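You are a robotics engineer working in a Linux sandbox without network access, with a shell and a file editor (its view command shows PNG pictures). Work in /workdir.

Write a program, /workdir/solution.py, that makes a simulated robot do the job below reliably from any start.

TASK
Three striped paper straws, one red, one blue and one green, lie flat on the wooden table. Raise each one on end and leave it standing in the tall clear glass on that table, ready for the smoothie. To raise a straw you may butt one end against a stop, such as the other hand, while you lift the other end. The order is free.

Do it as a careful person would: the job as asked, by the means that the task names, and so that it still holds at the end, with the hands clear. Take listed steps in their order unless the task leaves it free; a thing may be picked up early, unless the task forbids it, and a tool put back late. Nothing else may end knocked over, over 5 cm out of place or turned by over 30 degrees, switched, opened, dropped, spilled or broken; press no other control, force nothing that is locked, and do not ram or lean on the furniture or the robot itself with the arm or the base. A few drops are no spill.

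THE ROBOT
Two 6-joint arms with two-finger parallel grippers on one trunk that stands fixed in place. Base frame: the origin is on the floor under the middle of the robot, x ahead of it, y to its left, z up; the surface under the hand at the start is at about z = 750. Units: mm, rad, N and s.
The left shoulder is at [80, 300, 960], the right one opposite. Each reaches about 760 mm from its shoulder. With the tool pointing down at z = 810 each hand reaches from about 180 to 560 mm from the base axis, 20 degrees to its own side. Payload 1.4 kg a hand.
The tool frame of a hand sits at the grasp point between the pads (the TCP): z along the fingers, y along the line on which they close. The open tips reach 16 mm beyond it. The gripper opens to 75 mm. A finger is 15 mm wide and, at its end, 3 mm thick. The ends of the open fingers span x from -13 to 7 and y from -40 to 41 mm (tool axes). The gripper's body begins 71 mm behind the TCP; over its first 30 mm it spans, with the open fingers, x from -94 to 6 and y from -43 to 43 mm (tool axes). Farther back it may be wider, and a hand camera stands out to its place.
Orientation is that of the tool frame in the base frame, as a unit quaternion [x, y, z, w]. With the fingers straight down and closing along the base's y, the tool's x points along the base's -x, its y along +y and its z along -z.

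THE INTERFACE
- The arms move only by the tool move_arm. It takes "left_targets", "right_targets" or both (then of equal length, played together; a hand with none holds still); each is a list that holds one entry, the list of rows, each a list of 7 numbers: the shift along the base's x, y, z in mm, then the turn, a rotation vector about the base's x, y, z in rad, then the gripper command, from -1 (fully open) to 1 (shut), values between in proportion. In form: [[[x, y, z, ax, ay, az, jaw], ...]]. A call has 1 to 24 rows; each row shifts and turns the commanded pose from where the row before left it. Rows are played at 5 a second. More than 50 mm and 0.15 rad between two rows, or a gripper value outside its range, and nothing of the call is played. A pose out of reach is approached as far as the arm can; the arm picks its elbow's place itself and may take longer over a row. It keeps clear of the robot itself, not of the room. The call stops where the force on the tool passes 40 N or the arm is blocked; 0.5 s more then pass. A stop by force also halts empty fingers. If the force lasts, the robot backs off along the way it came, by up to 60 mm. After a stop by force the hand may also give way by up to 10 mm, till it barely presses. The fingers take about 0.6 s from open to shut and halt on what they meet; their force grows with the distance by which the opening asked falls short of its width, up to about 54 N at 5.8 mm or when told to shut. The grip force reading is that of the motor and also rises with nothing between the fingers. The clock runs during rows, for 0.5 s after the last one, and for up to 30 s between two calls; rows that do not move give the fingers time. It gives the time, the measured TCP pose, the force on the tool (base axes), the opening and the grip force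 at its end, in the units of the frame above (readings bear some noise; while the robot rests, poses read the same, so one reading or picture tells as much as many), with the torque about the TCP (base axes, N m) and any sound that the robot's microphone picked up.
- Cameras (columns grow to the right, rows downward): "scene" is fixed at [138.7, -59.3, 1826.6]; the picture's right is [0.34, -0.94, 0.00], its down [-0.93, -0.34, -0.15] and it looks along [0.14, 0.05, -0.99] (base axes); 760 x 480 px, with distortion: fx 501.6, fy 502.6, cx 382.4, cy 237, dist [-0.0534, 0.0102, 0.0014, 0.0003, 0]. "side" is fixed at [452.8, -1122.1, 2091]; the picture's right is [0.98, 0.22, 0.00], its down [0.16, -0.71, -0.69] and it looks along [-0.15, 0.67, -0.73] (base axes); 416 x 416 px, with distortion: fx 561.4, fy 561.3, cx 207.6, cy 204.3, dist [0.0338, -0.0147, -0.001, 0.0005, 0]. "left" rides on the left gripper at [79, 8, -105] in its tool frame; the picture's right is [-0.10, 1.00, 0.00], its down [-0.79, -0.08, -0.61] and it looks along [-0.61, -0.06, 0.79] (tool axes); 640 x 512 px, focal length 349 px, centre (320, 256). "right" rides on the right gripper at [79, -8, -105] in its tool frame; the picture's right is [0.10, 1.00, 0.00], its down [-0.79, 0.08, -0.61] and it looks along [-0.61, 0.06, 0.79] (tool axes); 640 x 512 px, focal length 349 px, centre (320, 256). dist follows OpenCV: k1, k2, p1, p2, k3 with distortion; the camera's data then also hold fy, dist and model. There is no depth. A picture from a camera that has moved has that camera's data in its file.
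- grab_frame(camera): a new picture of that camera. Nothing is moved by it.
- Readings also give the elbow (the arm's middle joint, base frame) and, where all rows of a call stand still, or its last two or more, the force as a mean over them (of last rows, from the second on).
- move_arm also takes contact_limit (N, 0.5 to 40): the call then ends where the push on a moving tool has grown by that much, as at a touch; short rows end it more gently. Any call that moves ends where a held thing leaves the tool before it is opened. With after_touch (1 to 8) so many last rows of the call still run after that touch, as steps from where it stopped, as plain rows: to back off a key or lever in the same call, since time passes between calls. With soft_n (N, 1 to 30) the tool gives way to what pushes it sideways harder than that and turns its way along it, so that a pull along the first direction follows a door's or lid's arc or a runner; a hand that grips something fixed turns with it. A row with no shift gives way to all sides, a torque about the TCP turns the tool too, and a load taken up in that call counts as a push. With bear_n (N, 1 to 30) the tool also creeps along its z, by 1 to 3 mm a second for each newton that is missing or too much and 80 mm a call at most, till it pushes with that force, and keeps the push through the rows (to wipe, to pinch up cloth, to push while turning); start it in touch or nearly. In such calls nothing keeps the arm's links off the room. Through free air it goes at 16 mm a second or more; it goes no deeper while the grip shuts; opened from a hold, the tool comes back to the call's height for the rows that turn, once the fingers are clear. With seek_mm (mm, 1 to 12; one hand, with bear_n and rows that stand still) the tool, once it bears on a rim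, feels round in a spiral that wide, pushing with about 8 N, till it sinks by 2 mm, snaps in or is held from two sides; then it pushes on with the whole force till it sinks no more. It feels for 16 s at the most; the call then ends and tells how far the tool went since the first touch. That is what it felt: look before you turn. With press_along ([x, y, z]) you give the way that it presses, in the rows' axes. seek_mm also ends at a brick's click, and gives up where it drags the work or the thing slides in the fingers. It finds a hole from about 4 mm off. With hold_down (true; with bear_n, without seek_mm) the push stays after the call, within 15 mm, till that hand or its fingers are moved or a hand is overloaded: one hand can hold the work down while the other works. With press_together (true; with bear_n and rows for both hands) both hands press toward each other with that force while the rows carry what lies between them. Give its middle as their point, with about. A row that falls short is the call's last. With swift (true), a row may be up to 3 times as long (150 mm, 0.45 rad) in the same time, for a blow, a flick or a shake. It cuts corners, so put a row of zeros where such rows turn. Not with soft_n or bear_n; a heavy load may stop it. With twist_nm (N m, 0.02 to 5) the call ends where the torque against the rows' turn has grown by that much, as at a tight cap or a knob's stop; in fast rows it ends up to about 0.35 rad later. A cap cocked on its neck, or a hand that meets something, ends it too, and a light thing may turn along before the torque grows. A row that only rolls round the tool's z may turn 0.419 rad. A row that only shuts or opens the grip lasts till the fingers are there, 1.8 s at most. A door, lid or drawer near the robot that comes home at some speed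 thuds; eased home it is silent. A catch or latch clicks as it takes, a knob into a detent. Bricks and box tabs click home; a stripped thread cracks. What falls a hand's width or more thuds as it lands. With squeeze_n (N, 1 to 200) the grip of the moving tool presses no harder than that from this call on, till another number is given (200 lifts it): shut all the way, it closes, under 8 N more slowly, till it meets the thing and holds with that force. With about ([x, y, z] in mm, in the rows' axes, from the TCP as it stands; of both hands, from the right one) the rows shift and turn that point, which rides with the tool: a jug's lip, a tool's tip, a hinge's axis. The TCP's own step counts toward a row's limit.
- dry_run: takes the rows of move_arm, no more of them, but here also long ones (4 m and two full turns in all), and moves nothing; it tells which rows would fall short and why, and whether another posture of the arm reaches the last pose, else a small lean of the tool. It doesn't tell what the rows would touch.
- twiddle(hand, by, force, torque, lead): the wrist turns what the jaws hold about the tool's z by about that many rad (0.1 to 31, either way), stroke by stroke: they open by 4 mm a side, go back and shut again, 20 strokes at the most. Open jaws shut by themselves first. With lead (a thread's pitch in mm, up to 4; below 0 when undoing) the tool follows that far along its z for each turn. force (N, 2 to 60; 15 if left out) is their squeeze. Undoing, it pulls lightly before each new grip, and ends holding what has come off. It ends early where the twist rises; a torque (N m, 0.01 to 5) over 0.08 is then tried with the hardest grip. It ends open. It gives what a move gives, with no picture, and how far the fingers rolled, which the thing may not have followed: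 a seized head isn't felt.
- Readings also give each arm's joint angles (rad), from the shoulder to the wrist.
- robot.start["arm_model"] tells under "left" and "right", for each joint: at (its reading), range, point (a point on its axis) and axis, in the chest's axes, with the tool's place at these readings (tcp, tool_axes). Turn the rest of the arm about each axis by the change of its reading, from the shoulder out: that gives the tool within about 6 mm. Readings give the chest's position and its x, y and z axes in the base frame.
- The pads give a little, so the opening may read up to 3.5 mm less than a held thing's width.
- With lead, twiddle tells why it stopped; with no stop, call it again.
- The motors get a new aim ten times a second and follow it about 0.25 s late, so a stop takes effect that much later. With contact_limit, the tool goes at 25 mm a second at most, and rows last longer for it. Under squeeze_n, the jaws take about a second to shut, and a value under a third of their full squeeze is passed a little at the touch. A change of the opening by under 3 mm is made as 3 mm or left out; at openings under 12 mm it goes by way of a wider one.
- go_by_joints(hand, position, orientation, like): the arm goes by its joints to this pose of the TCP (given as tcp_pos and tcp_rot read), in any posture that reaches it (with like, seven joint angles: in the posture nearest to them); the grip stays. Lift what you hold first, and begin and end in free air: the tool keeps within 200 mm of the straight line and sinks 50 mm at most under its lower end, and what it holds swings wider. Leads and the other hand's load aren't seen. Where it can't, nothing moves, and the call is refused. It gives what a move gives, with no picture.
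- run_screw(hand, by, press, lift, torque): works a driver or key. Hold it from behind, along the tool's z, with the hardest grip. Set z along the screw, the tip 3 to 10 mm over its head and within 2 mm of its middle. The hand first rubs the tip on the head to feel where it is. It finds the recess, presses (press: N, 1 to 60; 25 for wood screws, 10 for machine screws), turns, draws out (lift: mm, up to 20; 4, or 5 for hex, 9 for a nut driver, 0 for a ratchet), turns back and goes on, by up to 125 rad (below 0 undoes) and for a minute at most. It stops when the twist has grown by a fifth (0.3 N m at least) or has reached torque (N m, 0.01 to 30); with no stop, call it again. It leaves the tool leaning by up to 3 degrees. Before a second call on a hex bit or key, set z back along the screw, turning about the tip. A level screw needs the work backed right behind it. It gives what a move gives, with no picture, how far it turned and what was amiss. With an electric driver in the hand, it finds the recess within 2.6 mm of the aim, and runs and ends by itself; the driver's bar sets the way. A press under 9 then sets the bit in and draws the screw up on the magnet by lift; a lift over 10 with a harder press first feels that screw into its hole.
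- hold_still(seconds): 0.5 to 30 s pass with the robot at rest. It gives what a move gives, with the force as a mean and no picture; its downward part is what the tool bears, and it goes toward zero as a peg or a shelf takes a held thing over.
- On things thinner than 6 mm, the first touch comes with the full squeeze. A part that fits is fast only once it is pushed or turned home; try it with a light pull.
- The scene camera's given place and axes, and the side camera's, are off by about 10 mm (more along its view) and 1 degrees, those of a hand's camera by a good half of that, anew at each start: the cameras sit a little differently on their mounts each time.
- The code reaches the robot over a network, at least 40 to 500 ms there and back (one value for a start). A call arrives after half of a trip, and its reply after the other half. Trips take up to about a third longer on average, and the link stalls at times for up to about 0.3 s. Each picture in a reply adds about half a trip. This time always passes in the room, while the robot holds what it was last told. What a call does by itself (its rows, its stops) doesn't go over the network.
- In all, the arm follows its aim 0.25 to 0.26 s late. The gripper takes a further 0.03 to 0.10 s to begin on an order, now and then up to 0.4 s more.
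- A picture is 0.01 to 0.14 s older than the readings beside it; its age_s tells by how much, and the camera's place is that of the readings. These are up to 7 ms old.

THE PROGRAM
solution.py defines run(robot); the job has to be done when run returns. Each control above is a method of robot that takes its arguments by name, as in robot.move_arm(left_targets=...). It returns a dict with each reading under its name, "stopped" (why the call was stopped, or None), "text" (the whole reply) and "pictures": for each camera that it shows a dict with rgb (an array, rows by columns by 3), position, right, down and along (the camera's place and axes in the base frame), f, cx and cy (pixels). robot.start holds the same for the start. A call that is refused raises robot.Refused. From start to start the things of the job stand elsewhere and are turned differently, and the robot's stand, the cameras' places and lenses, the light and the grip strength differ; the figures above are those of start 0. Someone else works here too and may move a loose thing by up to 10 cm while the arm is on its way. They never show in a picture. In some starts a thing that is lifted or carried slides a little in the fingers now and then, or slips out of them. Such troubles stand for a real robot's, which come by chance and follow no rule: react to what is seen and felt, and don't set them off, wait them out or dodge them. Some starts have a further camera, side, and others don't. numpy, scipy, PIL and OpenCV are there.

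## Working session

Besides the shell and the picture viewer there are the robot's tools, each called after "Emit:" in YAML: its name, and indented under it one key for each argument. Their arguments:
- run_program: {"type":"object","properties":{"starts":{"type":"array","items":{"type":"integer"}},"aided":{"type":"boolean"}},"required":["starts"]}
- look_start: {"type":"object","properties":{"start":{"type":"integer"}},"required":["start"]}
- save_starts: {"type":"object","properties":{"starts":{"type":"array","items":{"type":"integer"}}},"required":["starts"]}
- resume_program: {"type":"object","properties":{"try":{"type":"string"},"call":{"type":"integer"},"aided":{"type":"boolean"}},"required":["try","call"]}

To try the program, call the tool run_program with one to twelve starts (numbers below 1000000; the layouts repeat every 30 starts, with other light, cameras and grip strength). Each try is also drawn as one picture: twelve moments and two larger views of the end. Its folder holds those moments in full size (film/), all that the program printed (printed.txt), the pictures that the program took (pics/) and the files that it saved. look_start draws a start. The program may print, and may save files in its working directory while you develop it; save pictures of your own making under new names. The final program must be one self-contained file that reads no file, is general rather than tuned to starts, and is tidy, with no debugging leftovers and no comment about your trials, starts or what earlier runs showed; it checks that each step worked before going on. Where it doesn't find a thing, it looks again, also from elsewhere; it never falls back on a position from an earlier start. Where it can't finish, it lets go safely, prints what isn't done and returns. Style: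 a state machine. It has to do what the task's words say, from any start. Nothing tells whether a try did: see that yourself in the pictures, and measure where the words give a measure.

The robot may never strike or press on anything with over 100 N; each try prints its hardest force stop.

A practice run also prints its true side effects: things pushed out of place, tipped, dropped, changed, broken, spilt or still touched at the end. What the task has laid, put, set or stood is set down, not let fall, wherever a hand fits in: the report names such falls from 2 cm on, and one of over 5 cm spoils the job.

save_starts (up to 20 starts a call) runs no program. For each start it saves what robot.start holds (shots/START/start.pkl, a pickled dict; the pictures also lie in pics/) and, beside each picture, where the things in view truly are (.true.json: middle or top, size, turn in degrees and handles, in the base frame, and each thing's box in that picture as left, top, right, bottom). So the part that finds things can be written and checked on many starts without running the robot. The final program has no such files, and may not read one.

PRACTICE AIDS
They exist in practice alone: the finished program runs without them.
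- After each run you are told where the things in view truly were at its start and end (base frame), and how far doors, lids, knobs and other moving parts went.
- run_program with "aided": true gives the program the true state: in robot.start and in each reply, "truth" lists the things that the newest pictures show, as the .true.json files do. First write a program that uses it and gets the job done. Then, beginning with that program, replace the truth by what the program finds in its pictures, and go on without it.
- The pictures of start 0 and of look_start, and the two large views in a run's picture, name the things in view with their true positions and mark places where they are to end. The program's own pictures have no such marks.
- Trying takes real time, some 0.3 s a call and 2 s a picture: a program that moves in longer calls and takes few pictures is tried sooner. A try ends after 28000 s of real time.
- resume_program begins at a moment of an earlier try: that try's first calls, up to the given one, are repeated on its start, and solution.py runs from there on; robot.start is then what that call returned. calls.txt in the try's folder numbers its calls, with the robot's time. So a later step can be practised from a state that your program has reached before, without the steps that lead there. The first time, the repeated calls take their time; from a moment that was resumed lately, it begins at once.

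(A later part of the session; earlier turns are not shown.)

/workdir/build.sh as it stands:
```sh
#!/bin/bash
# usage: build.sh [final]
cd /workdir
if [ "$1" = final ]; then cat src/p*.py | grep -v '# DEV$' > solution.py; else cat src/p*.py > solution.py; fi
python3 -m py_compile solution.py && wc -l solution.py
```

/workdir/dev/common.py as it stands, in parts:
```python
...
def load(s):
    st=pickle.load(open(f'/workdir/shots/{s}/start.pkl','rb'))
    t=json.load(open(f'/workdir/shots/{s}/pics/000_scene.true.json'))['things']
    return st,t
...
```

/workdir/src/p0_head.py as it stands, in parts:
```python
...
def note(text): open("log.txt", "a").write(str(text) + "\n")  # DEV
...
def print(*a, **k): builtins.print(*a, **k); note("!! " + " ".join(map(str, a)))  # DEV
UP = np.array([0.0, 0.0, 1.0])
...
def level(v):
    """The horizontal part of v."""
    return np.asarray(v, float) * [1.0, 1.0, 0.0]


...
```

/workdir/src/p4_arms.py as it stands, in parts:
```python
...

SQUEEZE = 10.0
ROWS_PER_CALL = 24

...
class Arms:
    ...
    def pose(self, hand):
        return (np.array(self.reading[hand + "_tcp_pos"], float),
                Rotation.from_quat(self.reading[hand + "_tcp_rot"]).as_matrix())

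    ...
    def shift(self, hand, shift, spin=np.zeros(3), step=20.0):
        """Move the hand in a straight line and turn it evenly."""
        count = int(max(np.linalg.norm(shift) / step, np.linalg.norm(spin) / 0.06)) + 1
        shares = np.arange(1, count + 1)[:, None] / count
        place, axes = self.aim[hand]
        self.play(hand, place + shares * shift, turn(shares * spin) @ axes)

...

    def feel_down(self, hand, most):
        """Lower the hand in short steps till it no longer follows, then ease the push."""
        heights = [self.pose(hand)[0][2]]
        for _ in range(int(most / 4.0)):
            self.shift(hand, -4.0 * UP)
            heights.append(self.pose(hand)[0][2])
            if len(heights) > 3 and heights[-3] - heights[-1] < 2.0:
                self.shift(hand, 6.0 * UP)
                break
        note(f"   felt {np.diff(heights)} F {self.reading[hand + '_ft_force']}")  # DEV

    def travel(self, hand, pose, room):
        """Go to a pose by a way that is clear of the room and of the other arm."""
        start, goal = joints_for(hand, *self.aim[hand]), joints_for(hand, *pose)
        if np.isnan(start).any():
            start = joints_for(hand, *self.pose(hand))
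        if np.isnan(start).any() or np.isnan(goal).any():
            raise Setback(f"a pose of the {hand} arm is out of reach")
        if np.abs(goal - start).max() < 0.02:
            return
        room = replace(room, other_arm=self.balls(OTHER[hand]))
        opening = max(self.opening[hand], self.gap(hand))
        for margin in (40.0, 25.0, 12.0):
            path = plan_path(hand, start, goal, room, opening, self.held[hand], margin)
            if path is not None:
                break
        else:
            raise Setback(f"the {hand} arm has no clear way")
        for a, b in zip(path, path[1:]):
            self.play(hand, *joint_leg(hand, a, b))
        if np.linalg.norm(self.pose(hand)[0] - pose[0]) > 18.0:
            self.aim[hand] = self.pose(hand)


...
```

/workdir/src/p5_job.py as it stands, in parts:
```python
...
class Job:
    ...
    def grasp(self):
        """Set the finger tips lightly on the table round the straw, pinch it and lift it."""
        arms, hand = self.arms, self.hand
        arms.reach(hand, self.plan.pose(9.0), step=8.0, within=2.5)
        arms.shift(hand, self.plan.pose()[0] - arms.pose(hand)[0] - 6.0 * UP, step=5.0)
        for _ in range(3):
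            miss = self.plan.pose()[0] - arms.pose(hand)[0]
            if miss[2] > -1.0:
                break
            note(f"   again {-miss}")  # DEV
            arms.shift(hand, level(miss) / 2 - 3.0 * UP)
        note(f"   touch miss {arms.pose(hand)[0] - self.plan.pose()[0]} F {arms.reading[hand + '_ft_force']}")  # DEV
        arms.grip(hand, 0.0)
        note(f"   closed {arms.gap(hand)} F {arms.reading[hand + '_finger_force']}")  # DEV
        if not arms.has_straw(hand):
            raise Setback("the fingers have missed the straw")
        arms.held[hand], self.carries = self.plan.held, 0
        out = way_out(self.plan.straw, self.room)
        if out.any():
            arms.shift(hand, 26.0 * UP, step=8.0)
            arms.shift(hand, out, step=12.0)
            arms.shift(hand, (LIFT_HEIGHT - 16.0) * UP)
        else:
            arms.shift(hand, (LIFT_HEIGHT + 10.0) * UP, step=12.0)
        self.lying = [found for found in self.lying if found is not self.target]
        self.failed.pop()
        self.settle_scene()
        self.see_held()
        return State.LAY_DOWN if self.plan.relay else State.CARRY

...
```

```bash
cd /workdir && python3 - <<'E'
p='src/p5_job.py'
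s=open(p).read()
a=s.index("        arms.shift(hand, self.plan.pose()[0] - arms.pose(hand)[0] - 6.0 * UP, step=5.0)")
b=s.index('        note(f"   touch miss')
s=s[:a]+"        arms.touch_down(hand, self.plan.pose()[0])\n"+s[b:]
open(p,'w').write(s)
p='src/p4_arms.py'
s=open(p).read()
a=s.index("    def feel_down(self")
b=s.index("    def travel(self")
s=s[:a]+'''    def load(self, hand):
        """The upward force on the hand; the joints' friction is part of it."""
        return float(self.reading[hand + "_ft_force"][2])

    def touch_down(self, hand, place):
        """Lower the hand to a place at the table, but no further once the table is felt."""
        firm = max(self.load(hand), 0.0) + TOUCH_FORCE
        note(f"   hover F {self.load(hand)}")  # DEV
        self.shift(hand, place - self.pose(hand)[0] - 3.0 * UP, step=5.0)
        for attempt in range(4):
            miss = place - self.pose(hand)[0]
            note(f"   again {-miss} F {self.load(hand)}")  # DEV
            if self.load(hand) > firm or attempt and miss[2] > -1.0:
                return
            self.shift(hand, level(miss) / 2 - 3.0 * UP)

    def feel_down(self, hand, most):
        """Lower the hand in short steps till it no longer follows or is borne up, then ease the push."""
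        heights, firm = [self.pose(hand)[0][2]], max(self.load(hand), 0.0) + 1.5 * TOUCH_FORCE
        for _ in range(int(most / 4.0)):
            self.shift(hand, -4.0 * UP)
            heights.append(self.pose(hand)[0][2])
            if self.load(hand) > firm or len(heights) > 3 and heights[-3] - heights[-1] < 2.0:
                self.shift(hand, 6.0 * UP)
                break
        note(f"   felt {np.diff(heights)} F {self.reading[hand + '_ft_force']}")  # DEV

'''+s[b:]
s=s.replace("SQUEEZE = 10.0\n","SQUEEZE, TOUCH_FORCE = 10.0, 10.0\n")
open(p,'w').write(s)
E
./build.sh
```

```text
1670 solution.py
```

Emit:
run_program:
  starts: [19,49,31,32,33,34,35,36,37,38,39,57]

```text
start 19: the program ran to its end; ended at 544 s after 253 calls; force stops 1, the hardest at 40 N; side effects: glass of straws straw3 on the floor; glass of straws straw3 was dropped, not set down; picture: runs/012_start19/film.png
truly, at the start (base frame, mm): paper straw middle [279.0, -91.0, 753.0], turned 70.0 degrees; tall glass middle [447.0, -13.0, 825.0], turned 23.0 degrees; paper straw middle [378.0, 239.0, 753.0], turned -154.0 degrees; paper straw middle [202.0, 132.0, 753.0], turned -103.0 degrees; banana middle [560.0, 350.0, 769.0], turned 90.0 degrees
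truly, at the end (base frame, mm): paper straw middle [456.0, 5.0, 862.0], turned 68.0 degrees; tall glass middle [447.0, -13.0, 825.0], turned 23.0 degrees; paper straw middle [456.0, -32.0, 862.0], turned 112.0 degrees; paper straw middle [177.0, 663.0, 3.0], turned 77.0 degrees
grasp: the left arm stopped: stopped in row 1 (left hand): the force on the tool passed its limit at 40 N (the readings are from after the stop); the commanded pose is now the measured one
approach: the straw is not where it was seen
approach: the straw is not where it was seen
Not seen standing in the glass: green.

start 49: the program ran to its end; ended at 260 s after 161 calls; force stops 0; side effects: none; picture: runs/012_start49/film.png
truly, at the start (base frame, mm): paper straw middle [279.0, -91.0, 753.0], turned 70.0 degrees; tall glass middle [447.0, -13.0, 825.0], turned 23.0 degrees; paper straw middle [378.0, 239.0, 753.0], turned -154.0 degrees; paper straw middle [202.0, 132.0, 753.0], turned -103.0 degrees; banana middle [560.0, 350.0, 769.0], turned 90.0 degrees
truly, at the end (base frame, mm): paper straw middle [457.0, 5.0, 862.0], turned 64.0 degrees; tall glass middle [447.0, -13.0, 825.0], turned 23.0 degrees; paper straw middle [456.0, -32.0, 862.0], turned 113.0 degrees; paper straw middle [447.0, -33.0, 862.0], turned 95.0 degrees
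All straws stand in the glass.

start 31: the program ran to its end; ended at 231 s after 159 calls; force stops 0; side effects: none; picture: runs/012_start31/film.png
truly, at the start (base frame, mm): paper straw middle [448.0, -188.0, 753.0], turned 79.0 degrees; tall glass middle [490.0, -32.0, 825.0], turned -1.0 degrees; paper straw middle [385.0, 236.0, 753.0], turned -149.0 degrees; paper straw middle [332.0, -56.0, 753.0], turned -142.0 degrees; banana middle [717.0, 300.0, 769.0], turned 90.0 degrees
truly, at the end (base frame, mm): paper straw middle [501.0, -15.0, 862.0], turned -123.0 degrees; tall glass middle [490.0, -32.0, 825.0], turned -1.0 degrees; paper straw middle [501.0, -48.0, 862.0], turned 128.0 degrees; paper straw middle [487.0, -11.0, 862.0], turned -78.0 degrees
All straws stand in the glass.

start 32: the program ran to its end; ended at 284 s after 201 calls; force stops 0; side effects: none; picture: runs/012_start32/film.png
truly, at the start (base frame, mm): paper straw middle [552.0, -214.0, 753.0], turned -44.0 degrees; tall glass middle [650.0, 108.0, 825.0], turned 178.0 degrees; paper straw middle [504.0, 92.0, 753.0], turned -54.0 degrees; paper straw middle [471.0, -70.0, 753.0], turned -173.0 degrees; banana middle [812.0, 300.0, 769.0], turned 90.0 degrees
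truly, at the end (base frame, mm): paper straw middle [656.0, 127.0, 862.0], turned 59.0 degrees; tall glass middle [650.0, 108.0, 825.0], turned 178.0 degrees; paper straw middle [670.0, 107.0, 862.0], turned -163.0 degrees; paper straw middle [637.0, 94.0, 862.0], turned 48.0 degrees
All straws stand in the glass.

start 33: the program ran to its end; ended at 325 s after 204 calls; force stops 0; side effects: none; picture: runs/012_start33/film.png
truly, at the start (base frame, mm): paper straw middle [535.0, -103.0, 753.0], turned 126.0 degrees; tall glass middle [636.0, 55.0, 825.0], turned -153.0 degrees; paper straw middle [585.0, 172.0, 753.0], turned 12.0 degrees; paper straw middle [336.0, 97.0, 753.0], turned 28.0 degrees; banana middle [784.0, 300.0, 769.0], turned 90.0 degrees
truly, at the end (base frame, mm): paper straw middle [641.0, 75.0, 862.0], turned 94.0 degrees; tall glass middle [636.0, 55.0, 825.0], turned -153.0 degrees; paper straw middle [632.0, 75.0, 862.0], turned 106.0 degrees; paper straw middle [645.0, 38.0, 862.0], turned -51.0 degrees
All straws stand in the glass.

start 34: the program ran to its end; ended at 286 s after 162 calls; force stops 0; side effects: none; picture: runs/012_start34/film.png
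truly, at the start (base frame, mm): paper straw middle [298.0, -138.0, 753.0], turned 10.0 degrees; tall glass middle [403.0, 203.0, 825.0], turned -90.0 degrees; paper straw middle [272.0, 273.0, 753.0], turned -176.0 degrees; paper straw middle [210.0, 133.0, 753.0], turned 131.0 degrees; banana middle [600.0, 410.0, 769.0], turned 90.0 degrees
truly, at the end (base frame, mm): paper straw middle [410.0, 222.0, 862.0], turned 64.0 degrees; tall glass middle [403.0, 203.0, 825.0], turned -90.0 degrees; paper straw middle [399.0, 183.0, 862.0], turned 72.0 degrees; paper straw middle [405.0, 182.0, 862.0], turned 80.0 degrees
All straws stand in the glass.

start 35: the program ran to its end; ended at 235 s after 159 calls; force stops 0; side effects: none; picture: runs/012_start35/film.png
truly, at the start (base frame, mm): paper straw middle [371.0, -211.0, 753.0], turned -15.0 degrees; tall glass middle [544.0, -12.0, 825.0], turned 163.0 degrees; paper straw middle [414.0, 250.0, 753.0], turned -154.0 degrees; paper straw middle [340.0, -36.0, 753.0], turned 73.0 degrees; banana middle [666.0, 300.0, 769.0], turned 90.0 degrees
truly, at the end (base frame, mm): paper straw middle [555.0, 5.0, 862.0], turned 80.0 degrees; tall glass middle [544.0, -12.0, 825.0], turned 163.0 degrees; paper straw middle [548.0, -31.0, 862.0], turned 112.0 degrees; paper straw middle [546.0, 8.0, 862.0], turned 92.0 degrees
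All straws stand in the glass.

start 36: the program ran to its end; ended at 344 s after 186 calls; force stops 0; side effects: none; picture: runs/012_start36/film.png
truly, at the start (base frame, mm): paper straw middle [440.0, -251.0, 753.0], turned -27.0 degrees; tall glass middle [525.0, 56.0, 825.0], turned 143.0 degrees; paper straw middle [449.0, 139.0, 753.0], turned -3.0 degrees; paper straw middle [314.0, -90.0, 753.0], turned -121.0 degrees; banana middle [650.0, 207.0, 769.0], turned 90.0 degrees
truly, at the end (base frame, mm): paper straw middle [535.0, 73.0, 862.0], turned 61.0 degrees; tall glass middle [525.0, 56.0, 825.0], turned 143.0 degrees; paper straw middle [524.0, 36.0, 862.0], turned -90.0 degrees; paper straw middle [531.0, 36.0, 862.0], turned 95.0 degrees
All straws stand in the glass.

start 37: the program ran to its end; ended at 240 s after 156 calls; force stops 0; side effects: none; picture: runs/012_start37/film.png
truly, at the start (base frame, mm): paper straw middle [405.0, -196.0, 753.0], turned -64.0 degrees; tall glass middle [543.0, 12.0, 825.0], turned -70.0 degrees; paper straw middle [540.0, 219.0, 753.0], turned 114.0 degrees; paper straw middle [330.0, 46.0, 753.0], turned -65.0 degrees; banana middle [703.0, 300.0, 769.0], turned 90.0 degrees
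truly, at the end (base frame, mm): paper straw middle [556.0, 28.0, 862.0], turned -133.0 degrees; tall glass middle [543.0, 12.0, 825.0], turned -70.0 degrees; paper straw middle [537.0, 30.0, 861.0], turned 113.0 degrees; paper straw middle [531.0, 7.0, 858.0], turned 173.0 degrees
All straws stand in the glass.

start 38: the program ran to its end; ended at 216 s after 148 calls; force stops 0; side effects: none; picture: runs/012_start38/film.png
truly, at the start (base frame, mm): paper straw middle [398.0, -186.0, 753.0], turned 13.0 degrees; tall glass middle [408.0, -58.0, 825.0], turned 57.0 degrees; paper straw middle [311.0, 124.0, 753.0], turned -113.0 degrees; paper straw middle [228.0, -85.0, 753.0], turned 125.0 degrees; banana middle [600.0, 253.0, 769.0], turned 90.0 degrees
truly, at the end (base frame, mm): paper straw middle [406.0, -37.0, 862.0], turned 104.0 degrees; tall glass middle [408.0, -58.0, 825.0], turned 57.0 degrees; paper straw middle [416.0, -77.0, 862.0], turned -69.0 degrees; paper straw middle [421.0, -41.0, 862.0], turned -117.0 degrees
All straws stand in the glass.

start 39: the program ran to its end; ended at 403 s after 243 calls; force stops 0; side effects: none; picture: runs/012_start39/film.png
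truly, at the start (base frame, mm): paper straw middle [673.0, -279.0, 753.0], turned 173.0 degrees; tall glass middle [772.0, -19.0, 825.0], turned 23.0 degrees; paper straw middle [607.0, 146.0, 753.0], turned 88.0 degrees; paper straw middle [453.0, -68.0, 753.0], turned 147.0 degrees
truly, at the end (base frame, mm): paper straw middle [764.0, 0.0, 862.0], turned 120.0 degrees; tall glass middle [772.0, -19.0, 825.0], turned 23.0 degrees; paper straw middle [778.0, 1.0, 862.0], turned 82.0 degrees; paper straw middle [782.0, -36.0, 862.0], turned -71.0 degrees
lower: the right arm fell short
All straws stand in the glass.

start 57: the program ran to its end; ended at 224 s after 147 calls; force stops 0; side effects: none; picture: runs/012_start57/film.png
truly, at the start (base frame, mm): paper straw middle [273.0, -140.0, 753.0], turned -148.0 degrees; tall glass middle [462.0, 6.0, 825.0], turned -68.0 degrees; paper straw middle [313.0, 157.0, 753.0], turned 70.0 degrees; paper straw middle [209.0, 91.0, 753.0], turned -93.0 degrees; banana middle [604.0, 300.0, 769.0], turned 90.0 degrees
truly, at the end (base frame, mm): paper straw middle [477.0, 20.0, 862.0], turned -133.0 degrees; tall glass middle [462.0, 6.0, 825.0], turned -68.0 degrees; paper straw middle [470.0, -14.0, 862.0], turned 99.0 degrees; paper straw middle [464.0, -14.0, 862.0], turned 96.0 degrees
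All straws stand in the glass.
```

```bash
cd /workdir && python3 dev/scan.py runs/012_* | cut -c1-170; sed -n 1,50p runs/012_start19/log.txt | cut -c1-200; echo ...; tail -90 runs/012_start19/log.txt | cut -c1-200
```

```text
012_start19
  l p0 t0 o20 c0.0 g14:42 g10:6 g10:3 T1,3,F16
    !! grasp: the left arm stopped: stopped in row 1 (left hand): the force on the tool passed its limit at 40 N (the readings are from after the stop); the commanded pos
   
  r p0 t0 o20 c0.0 r12:12 r10:8 r10:3 T1,-1,F4 H12/-4° H13/-4° A2 U17r10d28 U19r1d2 U22r-1d1m1 I22z0d0m2 I22z1d0m1 F9 D143 ov20 =1
  l p0 t0 o20 c0.3 b11:15 b11:8 b10:3 T3,3,F11 H16/-6° H18/-6° A1 U17r18d25 U19r-0d2m2 I18z-0d0m3 I17z1d1m2 F7 D137 ov22 =2 [218] SEARCH A1 A2 ign ign ign ign ign ign ign
  r p-20 t0 o155 RELAY c7.1
    !! approach: the straw is not where it was seen
    [328] SEARCH A5 A4 ign ign ign ign ign ign ign [434] SEARCH A2 A1 ign ign ign ign ign ign
  r p-10 t0 o175 RELAY c7.0
    !! approach: the straw is not where it was seen
    [544] SEARCH
    !! Not seen standing in the glass: green.
   
012_start31
  l p0 t0 o20 c0.0 b11:12 b10:6 b10:3 T1,-1,F5 H11/-3° H12/-2° A2 U16r11d16 U18r-0d1m1 I17z0d0m2 I17z2d0m0 F7 D137 ov20 =1
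  r p0 t0 o20 c0.4 r12:13 r11:3 r11:1 T0,-1,F5 H13/-0° H14/0° A1 U19r-8d6 U20r1d2m2 I18z-0d1m1 I19z0d0m1 F8 D140 ov20 =2
  r p0 t10 o20 c2.8 g13:6 g10:3 g10:1 T1,1,F8 H14/0° H15/0° A2 U20r-14d1 U20r-0d4m6 U20r0d2m2 I20z-0d1m2 I20z1d0m2 F9 D143 ov20 =3
012_start32
  r p-10 t-10 o20 c2.5 r14:13 r11:2 r11:4 T2,2,F7 H15/-20° H16/-18° A0 U19r-10d3 U22r0d3m5 I19z-0d0m1 I19z-0d0m2 F7(NO STALL) D139 ov20 =1
  r p-20 t0 o20 c3.9 g13:3 g11:4 g11:1 T1,1,F6 H15/-20° H16/-19° A1 U19r-14d7 U19r-0d2m3 I18z-1d1m3 I18z-0d0m3 F7(NO STALL) D131 ov20 =2
  l p0 t0 o175 RELAY c5.4 b22:2 b22:2 b16:3 T3,1,F3 H11/-2° [183] LAY_DOWN F7
  l p0 t0 o20 c0.1 b13:1 b10:3 b10:4 T2,1,F3 H14/5° H17/7° A2 U18r-6d3 U18r9d2m2 I11z1d1m2m2 F6 D131 ov25 =3
012_start33
  l p0 t0 o20 c0.2 g12:16 g10:4 g10:2 T2,-0,F4 H12/-2° H15/-2° A6 U19r-16d20 U19r8d2m3 I17z0d0m1 I18z3d0m2 F8 D138 ov25 =1
  r p0 t5 o20 c0.7 r16:32 r11:5 r11:3 T3,0,F5 H14/1° H16/0° A3 U19r-26d20 U19r-0d4m5 I18z-0d0m1 I18z1d1m1 F8 D140 ov18 =2
  l p-10 t0 o175 RELAY c5.8 b22:2 b18:5 b16:3 T2,2,F8 H13/-10° [200] LAY_DOWN F9
  r p0 t0 o20 c0.2 b11:25 b11:5 b11:4 T1,2,F5 H14/1° H16/0° A3 U19r-26d21 U19r-2d5m7 U19r0d0m1 I18z-0d1m2 I14z2d1m2 F9 D142 ov17 =3
012_start34
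  r p0 t0 o20 c0.2 r13:11 r10:2 r10:1 T2,-1,F4 H11/-2° H13/-3° A1 U19r-9d9 U19r-1d1m3 I19z-1d1m1 I18z-0d1m2 F8 D140 ov19 =1
  l p10 t0 o20 c1.5 g12:19 g11:5 g11:3 T2,2,F11 H16/6° H15/7° A2 U17r10d9 U19r-0d1m2 I17z-0d0m3 I18z1d0m2 F7 D137 ov20 =2
  l p10 t10 o20 c4.7 b12:12 b12:9 b12:3 T3,5,F12 H16/5° H17/5° A2 U17r10d7 U19r-0d1m2 I17z-0d0m1 I18z1d0m0 F7 D136 ov19 =3
012_start35
  l p0 t0 o20 c0.0 b16:35 b10:5 b10:3 T3,-1,F6 H13/4° H15/3° A3 U19r-28d21 U19r0d3m5 I17z-1d0m1 I17z-2d0m2 F7 D136 ov16 =1
  r p0 t0 o20 c0.2 r12:9 r9:5 r10:4 T5,-1,F4 H13/-4° H12/-3° A3 U16r-7d8 U20r-0d2m1 I20z0d0m1 I19z2d0m1 F8 D140 ov20 =2
  r p0 t0 o20 c0.2 g12:8 g9:3 g9:3 T0,-1,F3 H12/1° H13/-0° A4 U17r-9d8 U20r1d1m1 I20z2d0m1 I20z3d0m1 F8 D141 ov21 =3
012_start36
  l p0 t0 o20 c0.1 g9:23 g9:5 g9:3 T3,-1,F4 H12/-2° H12/-2° A2 U19r3d7 U19r-1d2m3 I19z-1d1m3 I19z0d0m3 F6 D134 ov19 =1
  r p0 t0 o20 c0.2 r13:5 r10:5 r10:3 T1,0,F3 H14/-2° H12/-2° A2 U16r1d12 U19r0d2m1 I18z-0d0m2 I19z1d0m1 F8 D140 ov20 =2
  l p-10 t0 o175 RELAY c5.8 b22:5 b17:2 b16:3 T0,1,F6 H10/-12° [212] LAY_DOWN F8
  l p0 t0 o20 c0.0 b11:4 b8:2 b8:2 T2,-0,F3 H11/-0° H11/-0° A1 U18r-0d4 U19r-1d1m2 I17z0d0m2 I16z2d0m1 F8 D138 ov19 =3
012_start37
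  r p0 t0 o20 c0.0 r11:21 r10:2 r10:1 T1,1,F9 H15/2° H15/2° A2 U19r-13d9 U19r0d2m3 I18z2d1m1 I19z4d0m2 F7 D136 ov20 =1
  l p0 t0 o20 c0.0 g13:6 g11:4 g11:1 T1,-0,F4 H12/-2° H14/-2° A3 U16r7d13 U19r0d1m1 I20z0d1m1 I9z-26d1m6 F6 D132 ov19 =2
  l p0 t0 o20 c3.1 b12:9 b11:2 b10:2 T2,-0,F3 H12/1° H13/1° A3 U15r4d10 U19r-1d2m4 I18z-1d2m2 I13z-1d0m2 F8 D139 ov18 =3
012_start38
  l p0 t0 o20 c0.0 b11:12 b10:4 b10:3 T0,-2,F4 H12/-2° H11/-2° A2 U18r1d3 U18r-0d1m3 I17z0d0m1 I18z1d0m1 F8 D137 ov20 =1
  r p0 t0 o20 c0.9 g13:5 g9:4 g10:1 T1,-0,F11 H12/2° H12/1° A2 U19r-3d5 U19r-0d1m2 I18z0d0m1 I19z1d1m2 F7 D138 ov20 =2
  r p0 t0 o20 c0.9 r8:3 r10:2 r10:2 T3,-0,F4 H12/-1° H13/-1° A1 U18r-4d7 U22r-0d1m2 I20z-0d0m2 I21z1d1m1 F8 D141 ov19 =3
012_start39
  r p0 t0 o20 c0.0 g12:16 g11:3 g10:2 T1,-0,F4 H13/0° H14/-0° A5 U19r-21d12 U19r0d2m3 I19z-2d1m1 I18z-2d1m2 F9 D137 ov22 =1
  l p0 t10 o20 c2.6 b11:20 b10:8 b10:3 T1,1,F6 H14/0° H15/1° A4 U19r-33d23 U18r0d2m3 I17z-2d1m2 I17z-2d2m3 F8 D137 ov15 =2
  r p-20 t0 o175 RELAY c7.3 r22:19 r22:3 r22:1 T1,0,F3 H14/-17° [218] LAY_DOWN F8
  r p0 t0 o20 c0.3 r12:7 r10:4 r10:2 T2,-0,F4 H12/-0° H13/1° A4 U19r-22d20 U19r1d2m3 I17z0d3m4 I18z1d2m2
    !! lower: the right arm fell short
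    H16/4° A4 U19r-20d21 U19r-8d1m3 I18z-0d1m3 I19z-3d0m1 F10 D139 ov17 =3
012_start49
  r p0 t0 o20 c0.0 r8:58 r10:4 r11:5 T1,1,F4 H13/-2° H14/-3° A2 U16r16d20 U21r-0d2m2 I21z-0d0m0 I21z1d0m3 F8 D142 ov20 =1
  l p0 t0 o20 c0.2 b12:14 b11:7 b11:5 T1,1,F9 H14/-4° H14/-4° A0 U17r18d24 U19r0d1m1 I19z0d1m2 I18z2d1m2 F7 D135 ov22 =2
  l p0 t-5 o20 c1.0 g12:11 g11:5 g11:4 T2,2,F16 H14/-0° H14/-0° A2 U18r20d19 U18r0d1m2 I16z1d0m1 I19z3d1m1 F7 D137 ov24 =3
012_start57
  l p0 t0 o20 c0.0 b16:39 b9:10 b9:3 T1,-0,F7 H13/5° H13/6° A3 U19r-24d15 U19r-2d3m5 I18z-0d1m2 I18z1d0m1 F7 D136 ov18 =1
  l p0 t0 o20 c0.3 r10:30 r10:9 r10:4 T1,-0,F4 H13/-3° H13/-3° A3 U19r-13d8 U19r-2d1m1 I17z-0d1m1 I17z2d0m1 F7 D135 ov18 =2
  l p10 t-10 o20 c5.3 g10:23 g10:10 g10:3 T2,3,F22 H14/17° H14/19° A3 U19r-19d13 U19r-1d1m1 I19z1d0m2 I20z3d4m2 F6 D133 ov19 =3
   ring [471.  -30.5 900. ] 0.117 True
[0] SURVEY
   ring [471.  -30.5 900. ] 0.118 True
   lying [204.4  17.8 753. ] [250.8 209.3 753. ] n22 c0.72
   lying [317.  177.3 753. ] [494.2 263.5 753. ] n22 c0.71
   lying [ 269.9 -203.9  753. ] [339.  -19.4 753. ] n22 c0.72
[9] CHOOSE
   plan left at [246.1 189.8 753. ] way [-0.2 -1.  -0. ] pitch 0 tilt 0 over 20.0 relay False cost 0.0
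[9] APPROACH
   seen green n14 m0.12 moved [-35.2  23.1  -3.3] slide -0.2/14.3 slope 0.6 yaw 0.4 z 749.7
   ring [471.  -30.5 900. ] 0.118 True
   seen green n10 m0.08 moved [ 4.5 -4.1 -1.4] slide -0.8/-3.8 slope 1.0 yaw 0.4 z 748.3
   ring [436.5  -6.5 900. ] 0.118 True
   seen green n10 m0.09 moved [ 2.7 -0.3  0.4] slide -0.8/-0.5 slope 1.3 yaw -0.3 z 748.7
[24] GRASP
   hover F 3.3
   again [ 1.  -0.5  3.1] F 16.1
   touch miss [ 1.  -0.5  3.1] F [-2.7, 2.6, 16.1]
!! grasp: the left arm stopped: stopped in row 1 (left hand): the force on the tool passed its limit at 40 N (the readings are from after the stop); the commanded pose is now the measured one
[31] RECOVER
[33] SURVEY
   ring [453.  -18.5 900. ] 0.120 True
   lying [ 252.4 -192.3  753. ] [321.3  -7.8 753. ] n22 c0.75
   lying [299.5 188.8 753. ] [476.5 275.2 753. ] n22 c0.70
[38] CHOOSE
   plan right at [314.3 -26.5 753. ] way [-0.3 -0.9 -0. ] pitch 0 tilt 0 over 20.0 relay False cost 0.0
[38] APPROACH
   seen red n12 m0.12 moved [-6.3 -9.6  3.8] slide -1.4/-12.4 slope 3.3 yaw 5.6 z 756.8
   ring [453.  -18.5 900. ] 0.119 True
   seen red n10 m0.12 moved [ 6.5  4.7 -0. ] slide -1.4/4.8 slope 3.6 yaw -0.3 z 756.8
   ring [447.  -27.5 900. ] 0.117 True
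   seen red n10 m0.08 moved [0.9 2.  1.4] slide -2.0/0.1 slope 3.7 yaw 0.0 z 758.1
[56] GRASP
   hover F 0.4
   again [ 0.6  0.7 -0.7] F 3.1
   again [ 0.5  0.7 -0.7] F 4.3
   touch miss [ 0.5  0.7 -0.7] F [0.4, 0.3, 4.3]
   closed 4.7 F 12.4
   held n9 pinch [ 1.9 -0.9 12. ] way [ 0.1 -3.7] first 9.3 gap 4.7
[67] CARRY
   ring [447.  -27.5 900. ] 0.119 True
   descent [70. 54.  0.] cost 0.6/0.7 watch [-75.7 195.1 194. ] x [-1.  -0.1  0.2]
   held n7 pinch [ 2.  -0.6 13.2] way [-0.2 -3.7] first -8.6 gap 4.7
      rim fits [([3.5, 1.1], 0.96), ([3.5, 1.1], 0.96), ([3.5, 1.1], 0.96), ([3.5, 1.1], 0.96)]
   aim off [-1.5  1.2 -0.7]
[83] ALIGN
      rim fits [([3.5, 1.2], 0.96), ([3.5, 1.2], 0.96), ([3.5, 1.2], 0.96), ([3.5, 1.2], 0.96)]
   upright n17 m0.13 rise 10.1 seen rim [441.8 -16.1 901.6]
      tip [-27.  -28.2  64.2] lean [ 1.7 -1.3] rim [467.5  -7.9 889.9] d[ 20.5  19.6 -10.1] over 19.9 way [ 1.8 -2. ]
   descent [70. 54.  0.] cost 0.3
...
   standing? blue n22 top [ 16.1 -35.6  56.2] cross [ 12.1 -28.    0. ] foot [   2.7   -9.8 -136. ] seen [  50.8 -133.2]
      rim fits [([1.1, 2.4], 0.82), ([1.1, 2.4], 0.82), ([1.1, 2.4], 0.82), ([1.1, 2.4], 0.82)]
   aim off [0.  1.9 0. ]
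      rim fits [([1.1, 2.6], 0.8), ([1.1, 2.6], 0.8), ([-10.5, 2.5], 0.62), ([1.1, 2.6], 0.82)]
   standing? red n22 top [14.  34.7 55.5] cross [11.  26.8  0. ] foot [   3.5    7.6 -136. ] seen [  50.1 -133.9]
   standing? blue n18 top [ 14.2 -27.9  45.8] cross [ 11.5 -23.    0. ] foot [   3.3   -8.3 -136. ] seen [  40.3 -126.7]
   lying [465.5 -53.4 753. ] [ 595.2 -201.7  753. ] n17 c1.33
      ignored
   lying [448.3 -55.2 753. ] [ 555.3 -220.6  753. ] n11 c1.42
      ignored
   lying [466.1 -39.2 753. ] [ 604. -180.  753.] n19 c1.38
      ignored
   lying [419.1  20.2 753. ] [585.5 -85.4 753. ] n10 c1.20
      ignored
   lying [444.    3.3 753. ] [ 611.4 -100.6  753. ] n22 c1.25
   lying [ 548.7 -431.8  753. ] [ 741.4 -472.6  753. ] n22 c0.27
   lying [413.4  26.  753. ] [515.  194.8 753. ] n11 c1.56
      ignored
   lying [401.2 -32.6 753. ] [516.8 126.9 753. ] n13 c1.35
      ignored
   lying [502.8  38.4 753. ] [643.8 176.1 753. ] n8 c1.64
      ignored
[317] CHOOSE
   plan right at [ 589.8 -440.5  753. ] way [-1.   0.2 -0. ] pitch -20 tilt 0 over 155.0 relay True cost 7.1
[317] APPROACH
!! approach: the straw is not where it was seen
[322] RECOVER
[322] SURVEY
   ring [441. -17. 900.] 0.105 True
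[328] SEARCH
      rim fits [([1.3, -4.0], 0.88), ([1.3, -4.0], 0.88), ([1.3, -4.0], 0.88), ([1.3, -4.0], 0.88)]
   aim off [-1.2  5.   0.6]
      rim fits [([1.5, -3.7], 0.88), ([1.5, -3.7], 0.88), ([1.5, -3.7], 0.86), ([1.5, -3.7], 0.88)]
   standing? red n21 top [18.2 29.2 54.9] cross [14.3 22.9  0. ] foot [   4.4    7.2 -136. ] seen [  49.5 -134.9]
   standing? blue n17 top [ 22.6 -31.6  55.1] cross [ 17.6 -24.6   0. ] foot [   5.3   -7.4 -136. ] seen [ 49.7 -90.4]
      rim fits [([0.1, 8.2], 0.79), ([0.1, 8.2], 0.79), ([0.1, 8.2], 0.79), ([-4.7, -0.6], 0.61)]
   aim off [ 1.   4.2 -0.5]
      rim fits [([0.0, 8.2], 0.79), ([0.0, 8.1], 0.8), ([0.0, 8.1], 0.8), ([-0.0, 8.0], 0.8)]
   standing? red n22 top [16.1 31.5 56. ] cross [12.7 24.9  0. ] foot [   4.3    8.9 -136. ] seen [  50.6 -133.8]
   standing? blue n22 top [ 18.7 -28.1  58.5] cross [ 14.6 -21.2   0. ] foot [   5.1   -5.1 -136. ] seen [  53.  -131.3]
   lying [464.1 -52.4 753. ] [ 594.  -200.5  753. ] n17 c1.20
      ignored
   lying [447.6 -54.8 753. ] [ 554.  -220.6  753. ] n11 c1.47
      ignored
   lying [466.2 -38.9 753. ] [ 604.2 -179.5  753. ] n18 c1.26
      ignored
   lying [448.6   1.4 753. ] [ 615.5 -103.3  753. ] n14 c1.35
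      ignored
   lying [444.    4.1 753. ] [611.6 -99.4 753. ] n22 c1.29
   lying [413.6  25.1 753. ] [515.7 193.5 753. ] n11 c1.58
      ignored
   lying [401.  -32.8 753. ] [516.  127.2 753. ] n13 c1.35
      ignored
   lying [428.6 -34.6 753. ] [569.5 103.1 753. ] n9 c1.40
      ignored
[434] CHOOSE
[434] SEARCH
      rim fits [([3.2, -0.3], 0.82), ([3.3, -0.3], 0.81), ([3.2, -0.3], 0.82), ([3.3, -0.3], 0.8)]
   aim off [-1.6  0.7 -0.6]
      rim fits [([3.2, -0.4], 0.81), ([3.2, -0.2], 0.79), ([3.2, -0.2], 0.79), ([3.2, -0.4], 0.81)]
   standing? red n21 top [17.7 27.4 54.5] cross [14.  20.9  0. ] foot [   4.5    4.7 -136. ] seen [  49.1 -135.2]
   standing? blue n21 top [ 18.1 -33.8  56.6] cross [ 14.1 -26.8   0. ] foot [   4.5   -9.9 -136. ] seen [  51.2 -133. ]
      rim fits [([1.3, 1.1], 0.85), ([1.3, 1.1], 0.85), ([1.3, 1.1], 0.85), ([1.3, 1.1], 0.85)]
   aim off [-0.2  0.7 -0.1]
      rim fits [([1.3, 1.1], 0.86), ([1.3, 1.1], 0.86), ([1.3, 1.1], 0.84)]
   standing? red n20 top [12.2 34.1 56.8] cross [ 9.7 26.   0. ] foot [   3.8    6.6 -136. ] seen [  51.4 -123.9]
   standing? blue n20 top [ 15.1 -28.8  54.3] cross [ 12. -23.   0.] foot [   4.3   -8.5 -136. ] seen [  48.9 -127.1]
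   lying [447.9 -54.9 753. ] [ 555.3 -220.   753. ] n11 c1.38
      ignored
   lying [466.2 -39.2 753. ] [ 604.4 -179.6  753. ] n18 c1.36
      ignored
   lying [435.1  10.  753. ] [601.5 -95.5 753. ] n16 c1.28
   lying [ 532.1 -426.9  753. ] [ 725.  -466.9  753. ] n21 c0.25
   lying [415.5  28.9 753. ] [517.2 197.6 753. ] n12 c1.57
      ignored
   lying [400.8 -33.  753. ] [516.3 126.6 753. ] n13 c1.35
      ignored
   lying [473.2  34.6 753. ] [614.7 171.7 753. ] n13 c1.59
      ignored
   lying [458.9  -4.8 753. ] [600.4 132.3 753. ] n12 c1.56
      ignored
[533] CHOOSE
   plan right at [ 553.7 -431.4  753. ] way [-1.   0.2 -0. ] pitch -10 tilt 0 over 175.0 relay True cost 7.0
[533] APPROACH
!! approach: the straw is not where it was seen
[538] RECOVER
[538] SURVEY
   ring [442.5 -17.  900. ] 0.106 True
[544] SEARCH
!! Not seen standing in the glass: green.
```

View /workdir/runs/012_start19/film.png

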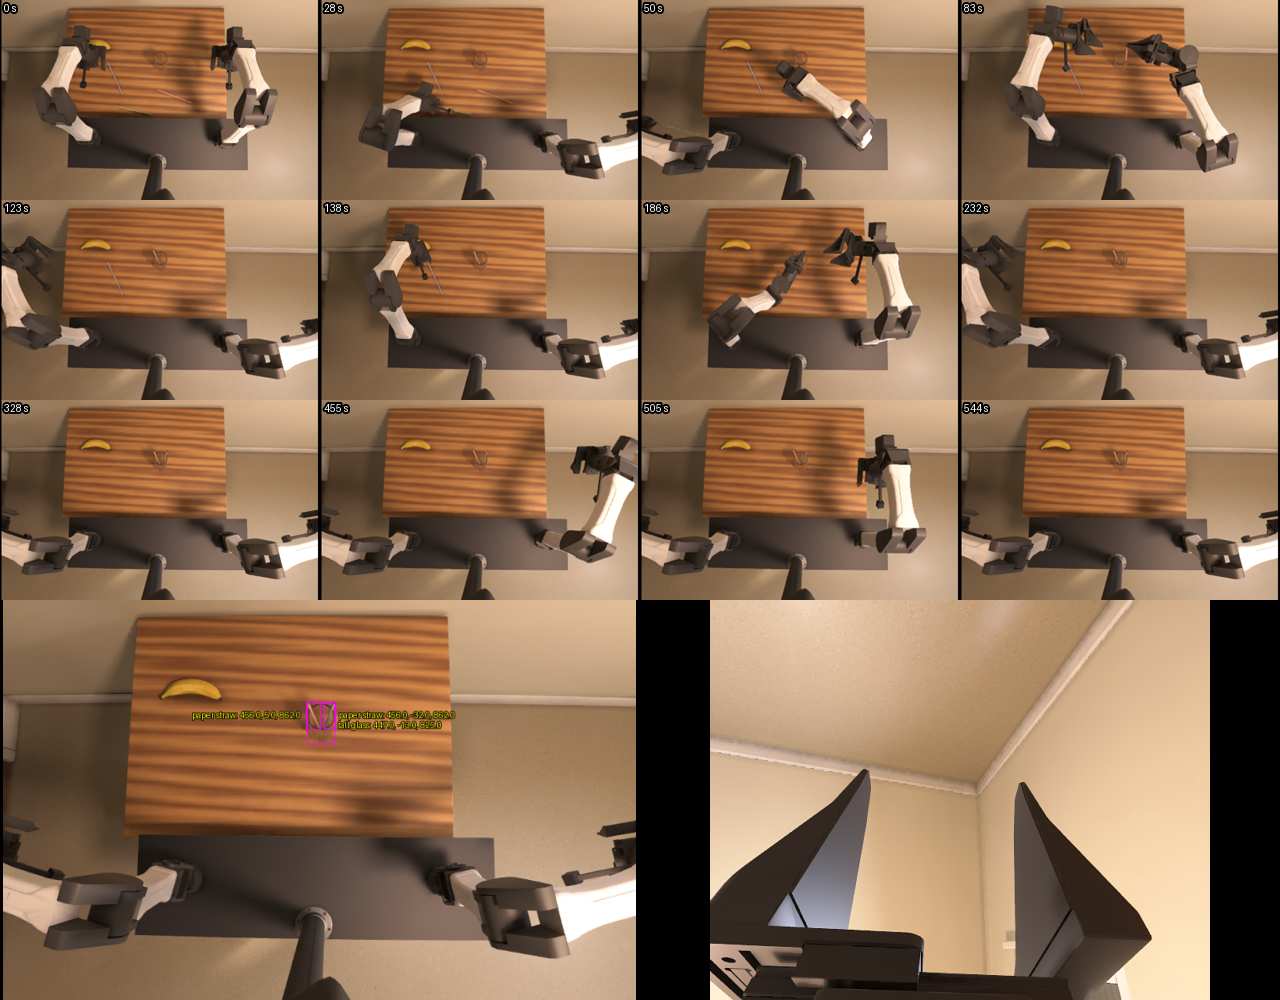

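```bash
cd /workdir && sed -n 8,22p runs/012_start19/calls.txt; ls runs/012_start19/pics | grep png | head -20 | tr '\n' ' '; ls runs/012_start19/film; cat > solution.py <<'E'
import numpy as np
def show(tag, r):
    print(tag, r['time_s'], r['left_tcp_pos'], r['left_tcp_rot'], 'F', r['left_ft_force'], 'T', r['left_torque'], 'gap', r['left_opening'], r['left_finger_force'], r['left_joint angles'], r['stopped'])
def run(robot):
    show('start', robot.start)
    for i in range(2):
        show('hold', robot.hold_still(seconds=1.0))
    for cam in ('left','scene','side'):
        try: robot.grab_frame(camera=cam)
        except robot.Refused as e: print(e)
    for o in (22,18,14,10,0):
        r=robot.move_arm(left_targets=[[[0,0,0,0,0,0,1-2*o/75]]*2], squeeze_n=10)
        show(f'o{o}', r)
    for cam in ('left','scene'):
        robot.grab_frame(camera=cam)
E
```

```text
8 20.8 s grab_frame
9 21.4 s grab_frame
10 23.4 s move_arm
11 24.5 s move_arm
12 24.8 s grab_frame
13 26.2 s move_arm
14 27.6 s move_arm
15 31.1 s move_arm
16 33.1 s move_arm
17 38.0 s move_arm
18 38.3 s grab_frame
19 45.1 s move_arm
20 48.9 s move_arm
21 49.2 s grab_frame
22 49.9 s grab_frame
000_left.png 000_right.png 000_scene.png 000_side.png 004_scene.png 007_left.png 008_scene.png 010_left.png 011_scene.png 014_left.png 022_scene.png 026_right.png 027_scene.png 030_right.png 031_scene.png 033_right.png 042_right.png 043_scene.png 047_right.png 051_left.png 00_0s.png
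01_28s.png
02_50s.png
03_83s.png
04_123s.png
05_138s.png
06_186s.png
07_232s.png
08_328s.png
09_455s.png
10_505s.png
11_544s.png
```

Emit:
resume_program:
  try: "012_start19"
  call: 14

```text
start 19: the program ran to its end; ended at 43 s after 12 calls; force stops 1, the hardest at 40 N; side effects: glass of straws straw3 is still touched; picture: runs/013_start19/film.png
truly, at the start (base frame, mm): paper straw middle [279.0, -91.0, 753.0], turned 70.0 degrees; tall glass middle [447.0, -13.0, 825.0], turned 23.0 degrees; paper straw middle [378.0, 239.0, 753.0], turned -154.0 degrees; paper straw middle [202.0, 132.0, 753.0], turned -103.0 degrees; banana middle [560.0, 350.0, 769.0], turned 90.0 degrees
truly, at the end (base frame, mm): paper straw middle [279.0, -91.0, 753.0], turned 70.0 degrees; tall glass middle [447.0, -13.0, 825.0], turned 23.0 degrees; paper straw middle [378.0, 239.0, 753.0], turned -154.0 degrees; paper straw middle [204.0, 132.0, 754.0], turned -103.0 degrees; banana middle [560.0, 350.0, 769.0], turned 90.0 degrees
start 27.6 [220.5, 209.7, 764.8] [-0.623, 0.781, 0.035, -0.028] F [-2.3, 3.7, 16.9] T [-0.05, -0.49, 0.07] gap 25.9 0.0 [0.267, 0.18, 0.0, 2.656, 0.393, 1.567, 1.613] None
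hold 29.4 [220.5, 209.7, 764.8] [-0.623, 0.781, 0.035, -0.028] F [-2.3, 4.2, 16.6] T [-0.06, -0.47, 0.13] gap 25.9 0.1 [0.265, 0.18, 0.0, 2.656, 0.393, 1.566, 1.613] None
hold 31.2 [220.5, 209.7, 764.8] [-0.623, 0.781, 0.034, -0.028] F [-2.4, 3.0, 17.4] T [-0.01, -0.47, 0.09] gap 25.9 0.1 [0.265, 0.18, 0.0, 2.656, 0.393, 1.566, 1.613] None
o22 34.1 [221.8, 209.7, 764.5] [-0.623, 0.781, 0.033, -0.027] F [-2.8, 3.4, 15.3] T [-0.04, -0.42, 0.09] gap 23.0 0.1 [0.264, 0.183, 0.0, 2.653, 0.391, 1.566, 1.611] None
o18 35.5 [222.7, 209.2, 764.6] [-0.623, 0.781, 0.032, -0.028] F [-0.4, 1.7, 15.4] T [0.01, -0.13, 0.01] gap 18.7 5.5 [0.264, 0.183, 0.0, 2.653, 0.387, 1.564, 1.609] None
o14 36.9 [222.8, 209.2, 764.6] [-0.623, 0.782, 0.031, -0.027] F [-0.6, 2.5, 16.8] T [0.0, -0.13, 0.07] gap 15.8 6.8 [0.264, 0.185, 0.0, 2.653, 0.387, 1.564, 1.609] None
o10 40.9 [222.8, 209.2, 764.6] [-0.622, 0.782, 0.029, -0.029] F [-1.3, 1.1, 15.1] T [0.08, -0.11, 0.04] gap 10.4 3.5 [0.26, 0.185, 0.0, 2.653, 0.386, 1.56, 1.606] None
o0 41.9 [220.7, 209.9, 764.8] [-0.623, 0.781, 0.032, -0.032] F [0.1, -0.5, 1.1] T [0.02, 0.04, -0.01] gap 5.4 3.5 [0.257, 0.183, 0.0, 2.655, 0.394, 1.557, 1.602] stopped in row 1 (left hand): the force on the tool passed its limit at 40 N (the readings are from after the stop); the commanded pose is now the measured one
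```

```bash
cd /workdir && ./build.sh && grep -n -B22 -A32 "!! lower" runs/012_start39/log.txt | cut -c1-190; grep -h "   lying" runs/0{08,09,10,11,12}_*/log.txt | sed 's/.* c//' | sort -n | head -20 | tr '\n' ' '; grep -n "" runs/012_start39/calls.txt | sed -n 180,215p | tr '\n' ';'
```

```text
1670 solution.py
146-   descent [ 10. -90.  10.] cost 4.2/5.1 watch [-224.   113.1  166.3] x [-0.7 -0.7  0.1]
147-   held n7 pinch [ 2.   0.6 12.7] way [0.3 0.6] first -9.3 gap 5.2
148-      rim fits [([-7.1, 0.1], 0.78), ([-7.1, 0.1], 0.78), ([-7.1, 0.1], 0.78), ([-7.0, 0.0], 0.77)]
149-   aim off [3.2 2.8 0.7]
150-[295] ALIGN
151-      rim fits [([-7.1, 0.0], 0.78), ([-7.1, 0.0], 0.78), ([-7.1, 0.0], 0.78), ([-7.1, 0.0], 0.78)]
152-   standing? green n13 top [  5.4 -18.3   2. ] cross [  5.3 -18.    0. ] foot [   0.6    0.4 -136. ] seen [  -3.4 -108.7]
153-   standing? blue n20 top [12.5 33.  56.1] cross [ 8.3 23.5  0. ] foot [  -2.     0.6 -136. ] seen [  50.7 -123.5]
154-   upright n19 m0.13 rise -22.2 seen rim [765.8 -24.2 929. ]
155-      tip [-13.2  -4.2  18. ] lean [-4.7 -1.5] rim [758.6 -19.2 922.2] d[-19.9  -0.7  22.2] over 21.6 way [ 1.  -3.6]
156-   descent [20. 90. 10.] cost 5.1
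157-      rim fits [([-7.1, 0.2], 0.79), ([-7.1, 0.1], 0.79), ([-7.0, 0.1], 0.79), ([-7.1, 0.2], 0.79)]
158-   upright n19 m0.12 rise 1.3 seen rim [766.2 -24.3 928.8]
159-      tip [ 2.   6.9 24. ] lean [-9.8 -4.1] rim [756.6 -19.2 922.2] d[-2.  0.  0.] over 22.8 way [ 1.3 -3.5]
160-      miss -16.0 [2.  1.9 8.  2.  1.9 8. ]
161-[300] LOWER
162-   inside n17 m0.08 first 23.6 depth off [ 0.2 -0.1 -0.1]
163-      tip [ -2.2   2.4 -35.4] lean [-6.5 -1.6] rim [758.6 -16.5 922.2] d[1.9 2.7 0. ] over 22.5 way [ 1.5 -3.3]
164-      miss 35.0 [-2.2 -2.6 -0.4 -2.1 -2.8 -0.4]
165-   inside n18 m0.13 first 3.9 depth off [ 1.7 -1.  -0.7]
166-      tip [ -1.    3.  -77.7] lean [-3.1  1.4] rim [759.5 -14.9 922.2] d[1.  1.6 0. ] over 22.5 way [ 1.5 -3.3]
167-      miss 80.0 [-1.  -2.   2.3 -1.2 -2.1  2.2]
168:!! lower: the right arm fell short
169-[315] RECOVER
170-[333] CARRY
171-   ring [ 576.  -123.5  900. ] 0.041 False
172-   ring [778.5 -17.  900. ] 0.096 True
173-   descent [30. 90. 10.] cost 5.9/7.7 watch [-221.8  112.   166.3] x [-0.7 -0.7  0.1]
174-   held n7 pinch [ 1.8  0.4 15.7] way [0.8 3.9] first -13.1 gap 4.7
175-      rim fits [([-7.0, 0.1], 0.76), ([-7.1, 0.1], 0.75), ([-6.9, 0.0], 0.75)]
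176-   aim off [2.8 3.1 0.5]
177-[357] ALIGN
178-      rim fits [([-7.0, 0.1], 0.75), ([-7.0, 0.1], 0.75), ([-3.8, 0.5], 0.6)]
179-   standing? green n22 top [ 18.2 -34.1  55.6] cross [ 14.3 -25.    0. ] foot [   4.9   -2.7 -136. ] seen [  50.3 -132.9]
180-   standing? blue n17 top [11.9 28.9 48.7] cross [ 9.8 23.4  0. ] foot [   3.9    7.9 -136. ] seen [ 43.3 -97.4]
181-   upright n19 m0.11 rise -20.4 seen rim [766.5 -24.2 928.4]
182-      tip [ 6.6 -2.8 31.8] lean [-10.1  -7.1] rim [758.  -15.5 920.4] d[-20.5   1.5  20.4] over 25.2 way [2.8 0.6]
183-   descent [30. 90. 10.] cost 2.7
184-      rim fits [([-7.1, 0.1], 0.7)]
185-   upright n19 m0.08 rise -8.1 seen rim [767.2 -24.6 928. ]
186-      tip [ 1.9  7.2 10.2] lean [-9. -5.] rim [758.7 -15.9 920.4] d[ 0.6 -0.4  0. ] over 17.0 way [2.8 0.5]
187-      miss -16.0 [ 1.9  2.2 -5.8  1.9  2.2 -5.8]
188-[360] LOWER
189-   inside n18 m0.08 first 22.7 depth off [-0.5  0.3  0.3]
190-      tip [ -0.9   1.9 -35.4] lean [-5.9 -2.5] rim [759.4 -14.9 920.4] d[0.7 1.  0. ] over 16.9 way [2.8 0.3]
191-      miss 35.0 [-0.9 -3.1 -0.4 -0.8 -3.1 -0.4]
192-   inside n19 m0.27 first -2.1 depth off [-2.8  1.7  3. ]
193-      tip [ -0.8   4.9 -85.7] lean [-2.3  1.3] rim [759.3 -15.1 920.4] d[-0.1 -0.2  0. ] over 16.9 way [2.7 0.2]
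194-      miss 80.0 [-0.8 -0.1 -5.7 -0.2  0.4 -5.7]
195-   felt [-3.  -3.7 -2.8 -4.6 -5.2  0.1 -2.5 -5.9 -0.5 -0.5] F [-2.2, -0.3, 0.2]
196-   tip depth 138.6 spare 59.2
197-[379] RELEASE
198-[382] CHECK
199-      rim fits [([-8.5, 0.5], 0.65), ([-7.2, -0.1], 0.68)]
200-   standing? red n22 top [-12.1  29.6  57.7] cross [-8.7 23.1  0. ] foot [  -0.9    7.8 -136. ] seen [  52.2 -132.4]
0.25 0.27 0.32 0.33 0.33 0.33 0.37 0.39 0.40 0.46 0.49 0.51 0.51 0.51 0.54 0.55 0.56 0.56 0.56 0.56 180:180 299.8 s grab_frame;181:181 302.1 s move_arm;182:182 303.1 s move_arm;183:183 303.3 s grab_frame;184:184 305.2 s move_arm;185:185 305.5 s grab_frame;186:186 307.3 s move_arm;187:187 308.3 s move_arm;188:188 309.4 s move_arm;189:189 310.3 s move_arm;190:190 311.2 s move_arm;191:191 312.2 s move_arm;192:192 313.1 s move_arm;193:193 314.1 s move_arm;194:194 315.0 s move_arm;195:195 315.9 s move_arm;196:196 317.3 s move_arm;197:197 319.2 s move_arm;198:198 321.1 s move_arm;199:199 322.9 s move_arm;200:200 324.6 s move_arm;201:201 329.0 s move_arm;202:202 333.3 s move_arm;203:203 333.5 s grab_frame;204:204 335.9 s move_arm;205:205 340.6 s move_arm;206:206 340.9 s grab_frame;207:207 346.1 s move_arm;208:208 347.6 s move_arm;209:209 347.9 s grab_frame;210:210 352.5 s move_arm;211:211 356.9 s move_arm;212:212 357.1 s grab_frame;213:213 357.7 s grab_frame;214:214 359.3 s move_arm;215:215 360.2 s move_arm;
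```

```bash
cd /workdir && cat > solution.py <<'E'
import numpy as np
def show(tag, r):
    print(tag, r['time_s'], r['right_tcp_pos'], 'F', r['right_ft_force'], r['stopped'], '|', [l for l in r['text'].split('\n') if not l.startswith(('left','right','chest','time'))])
def run(robot):
    show('start', robot.start)
    print(robot.start['text'])
    for i in range(9):
        show('down', robot.move_arm(right_targets=[[[0,0,-2,0,0,0,1],[0,0,-2,0,0,0,1]]]))
    for i in range(4):
        show('up', robot.move_arm(right_targets=[[[0,0,3,0,0,0,1],[0,0,3,0,0,0,1]]]))
    print(robot.dry_run(right_targets=[[[0,0,0,0,0,0,1]]])['text'])
E
```

```text
(no output)
```

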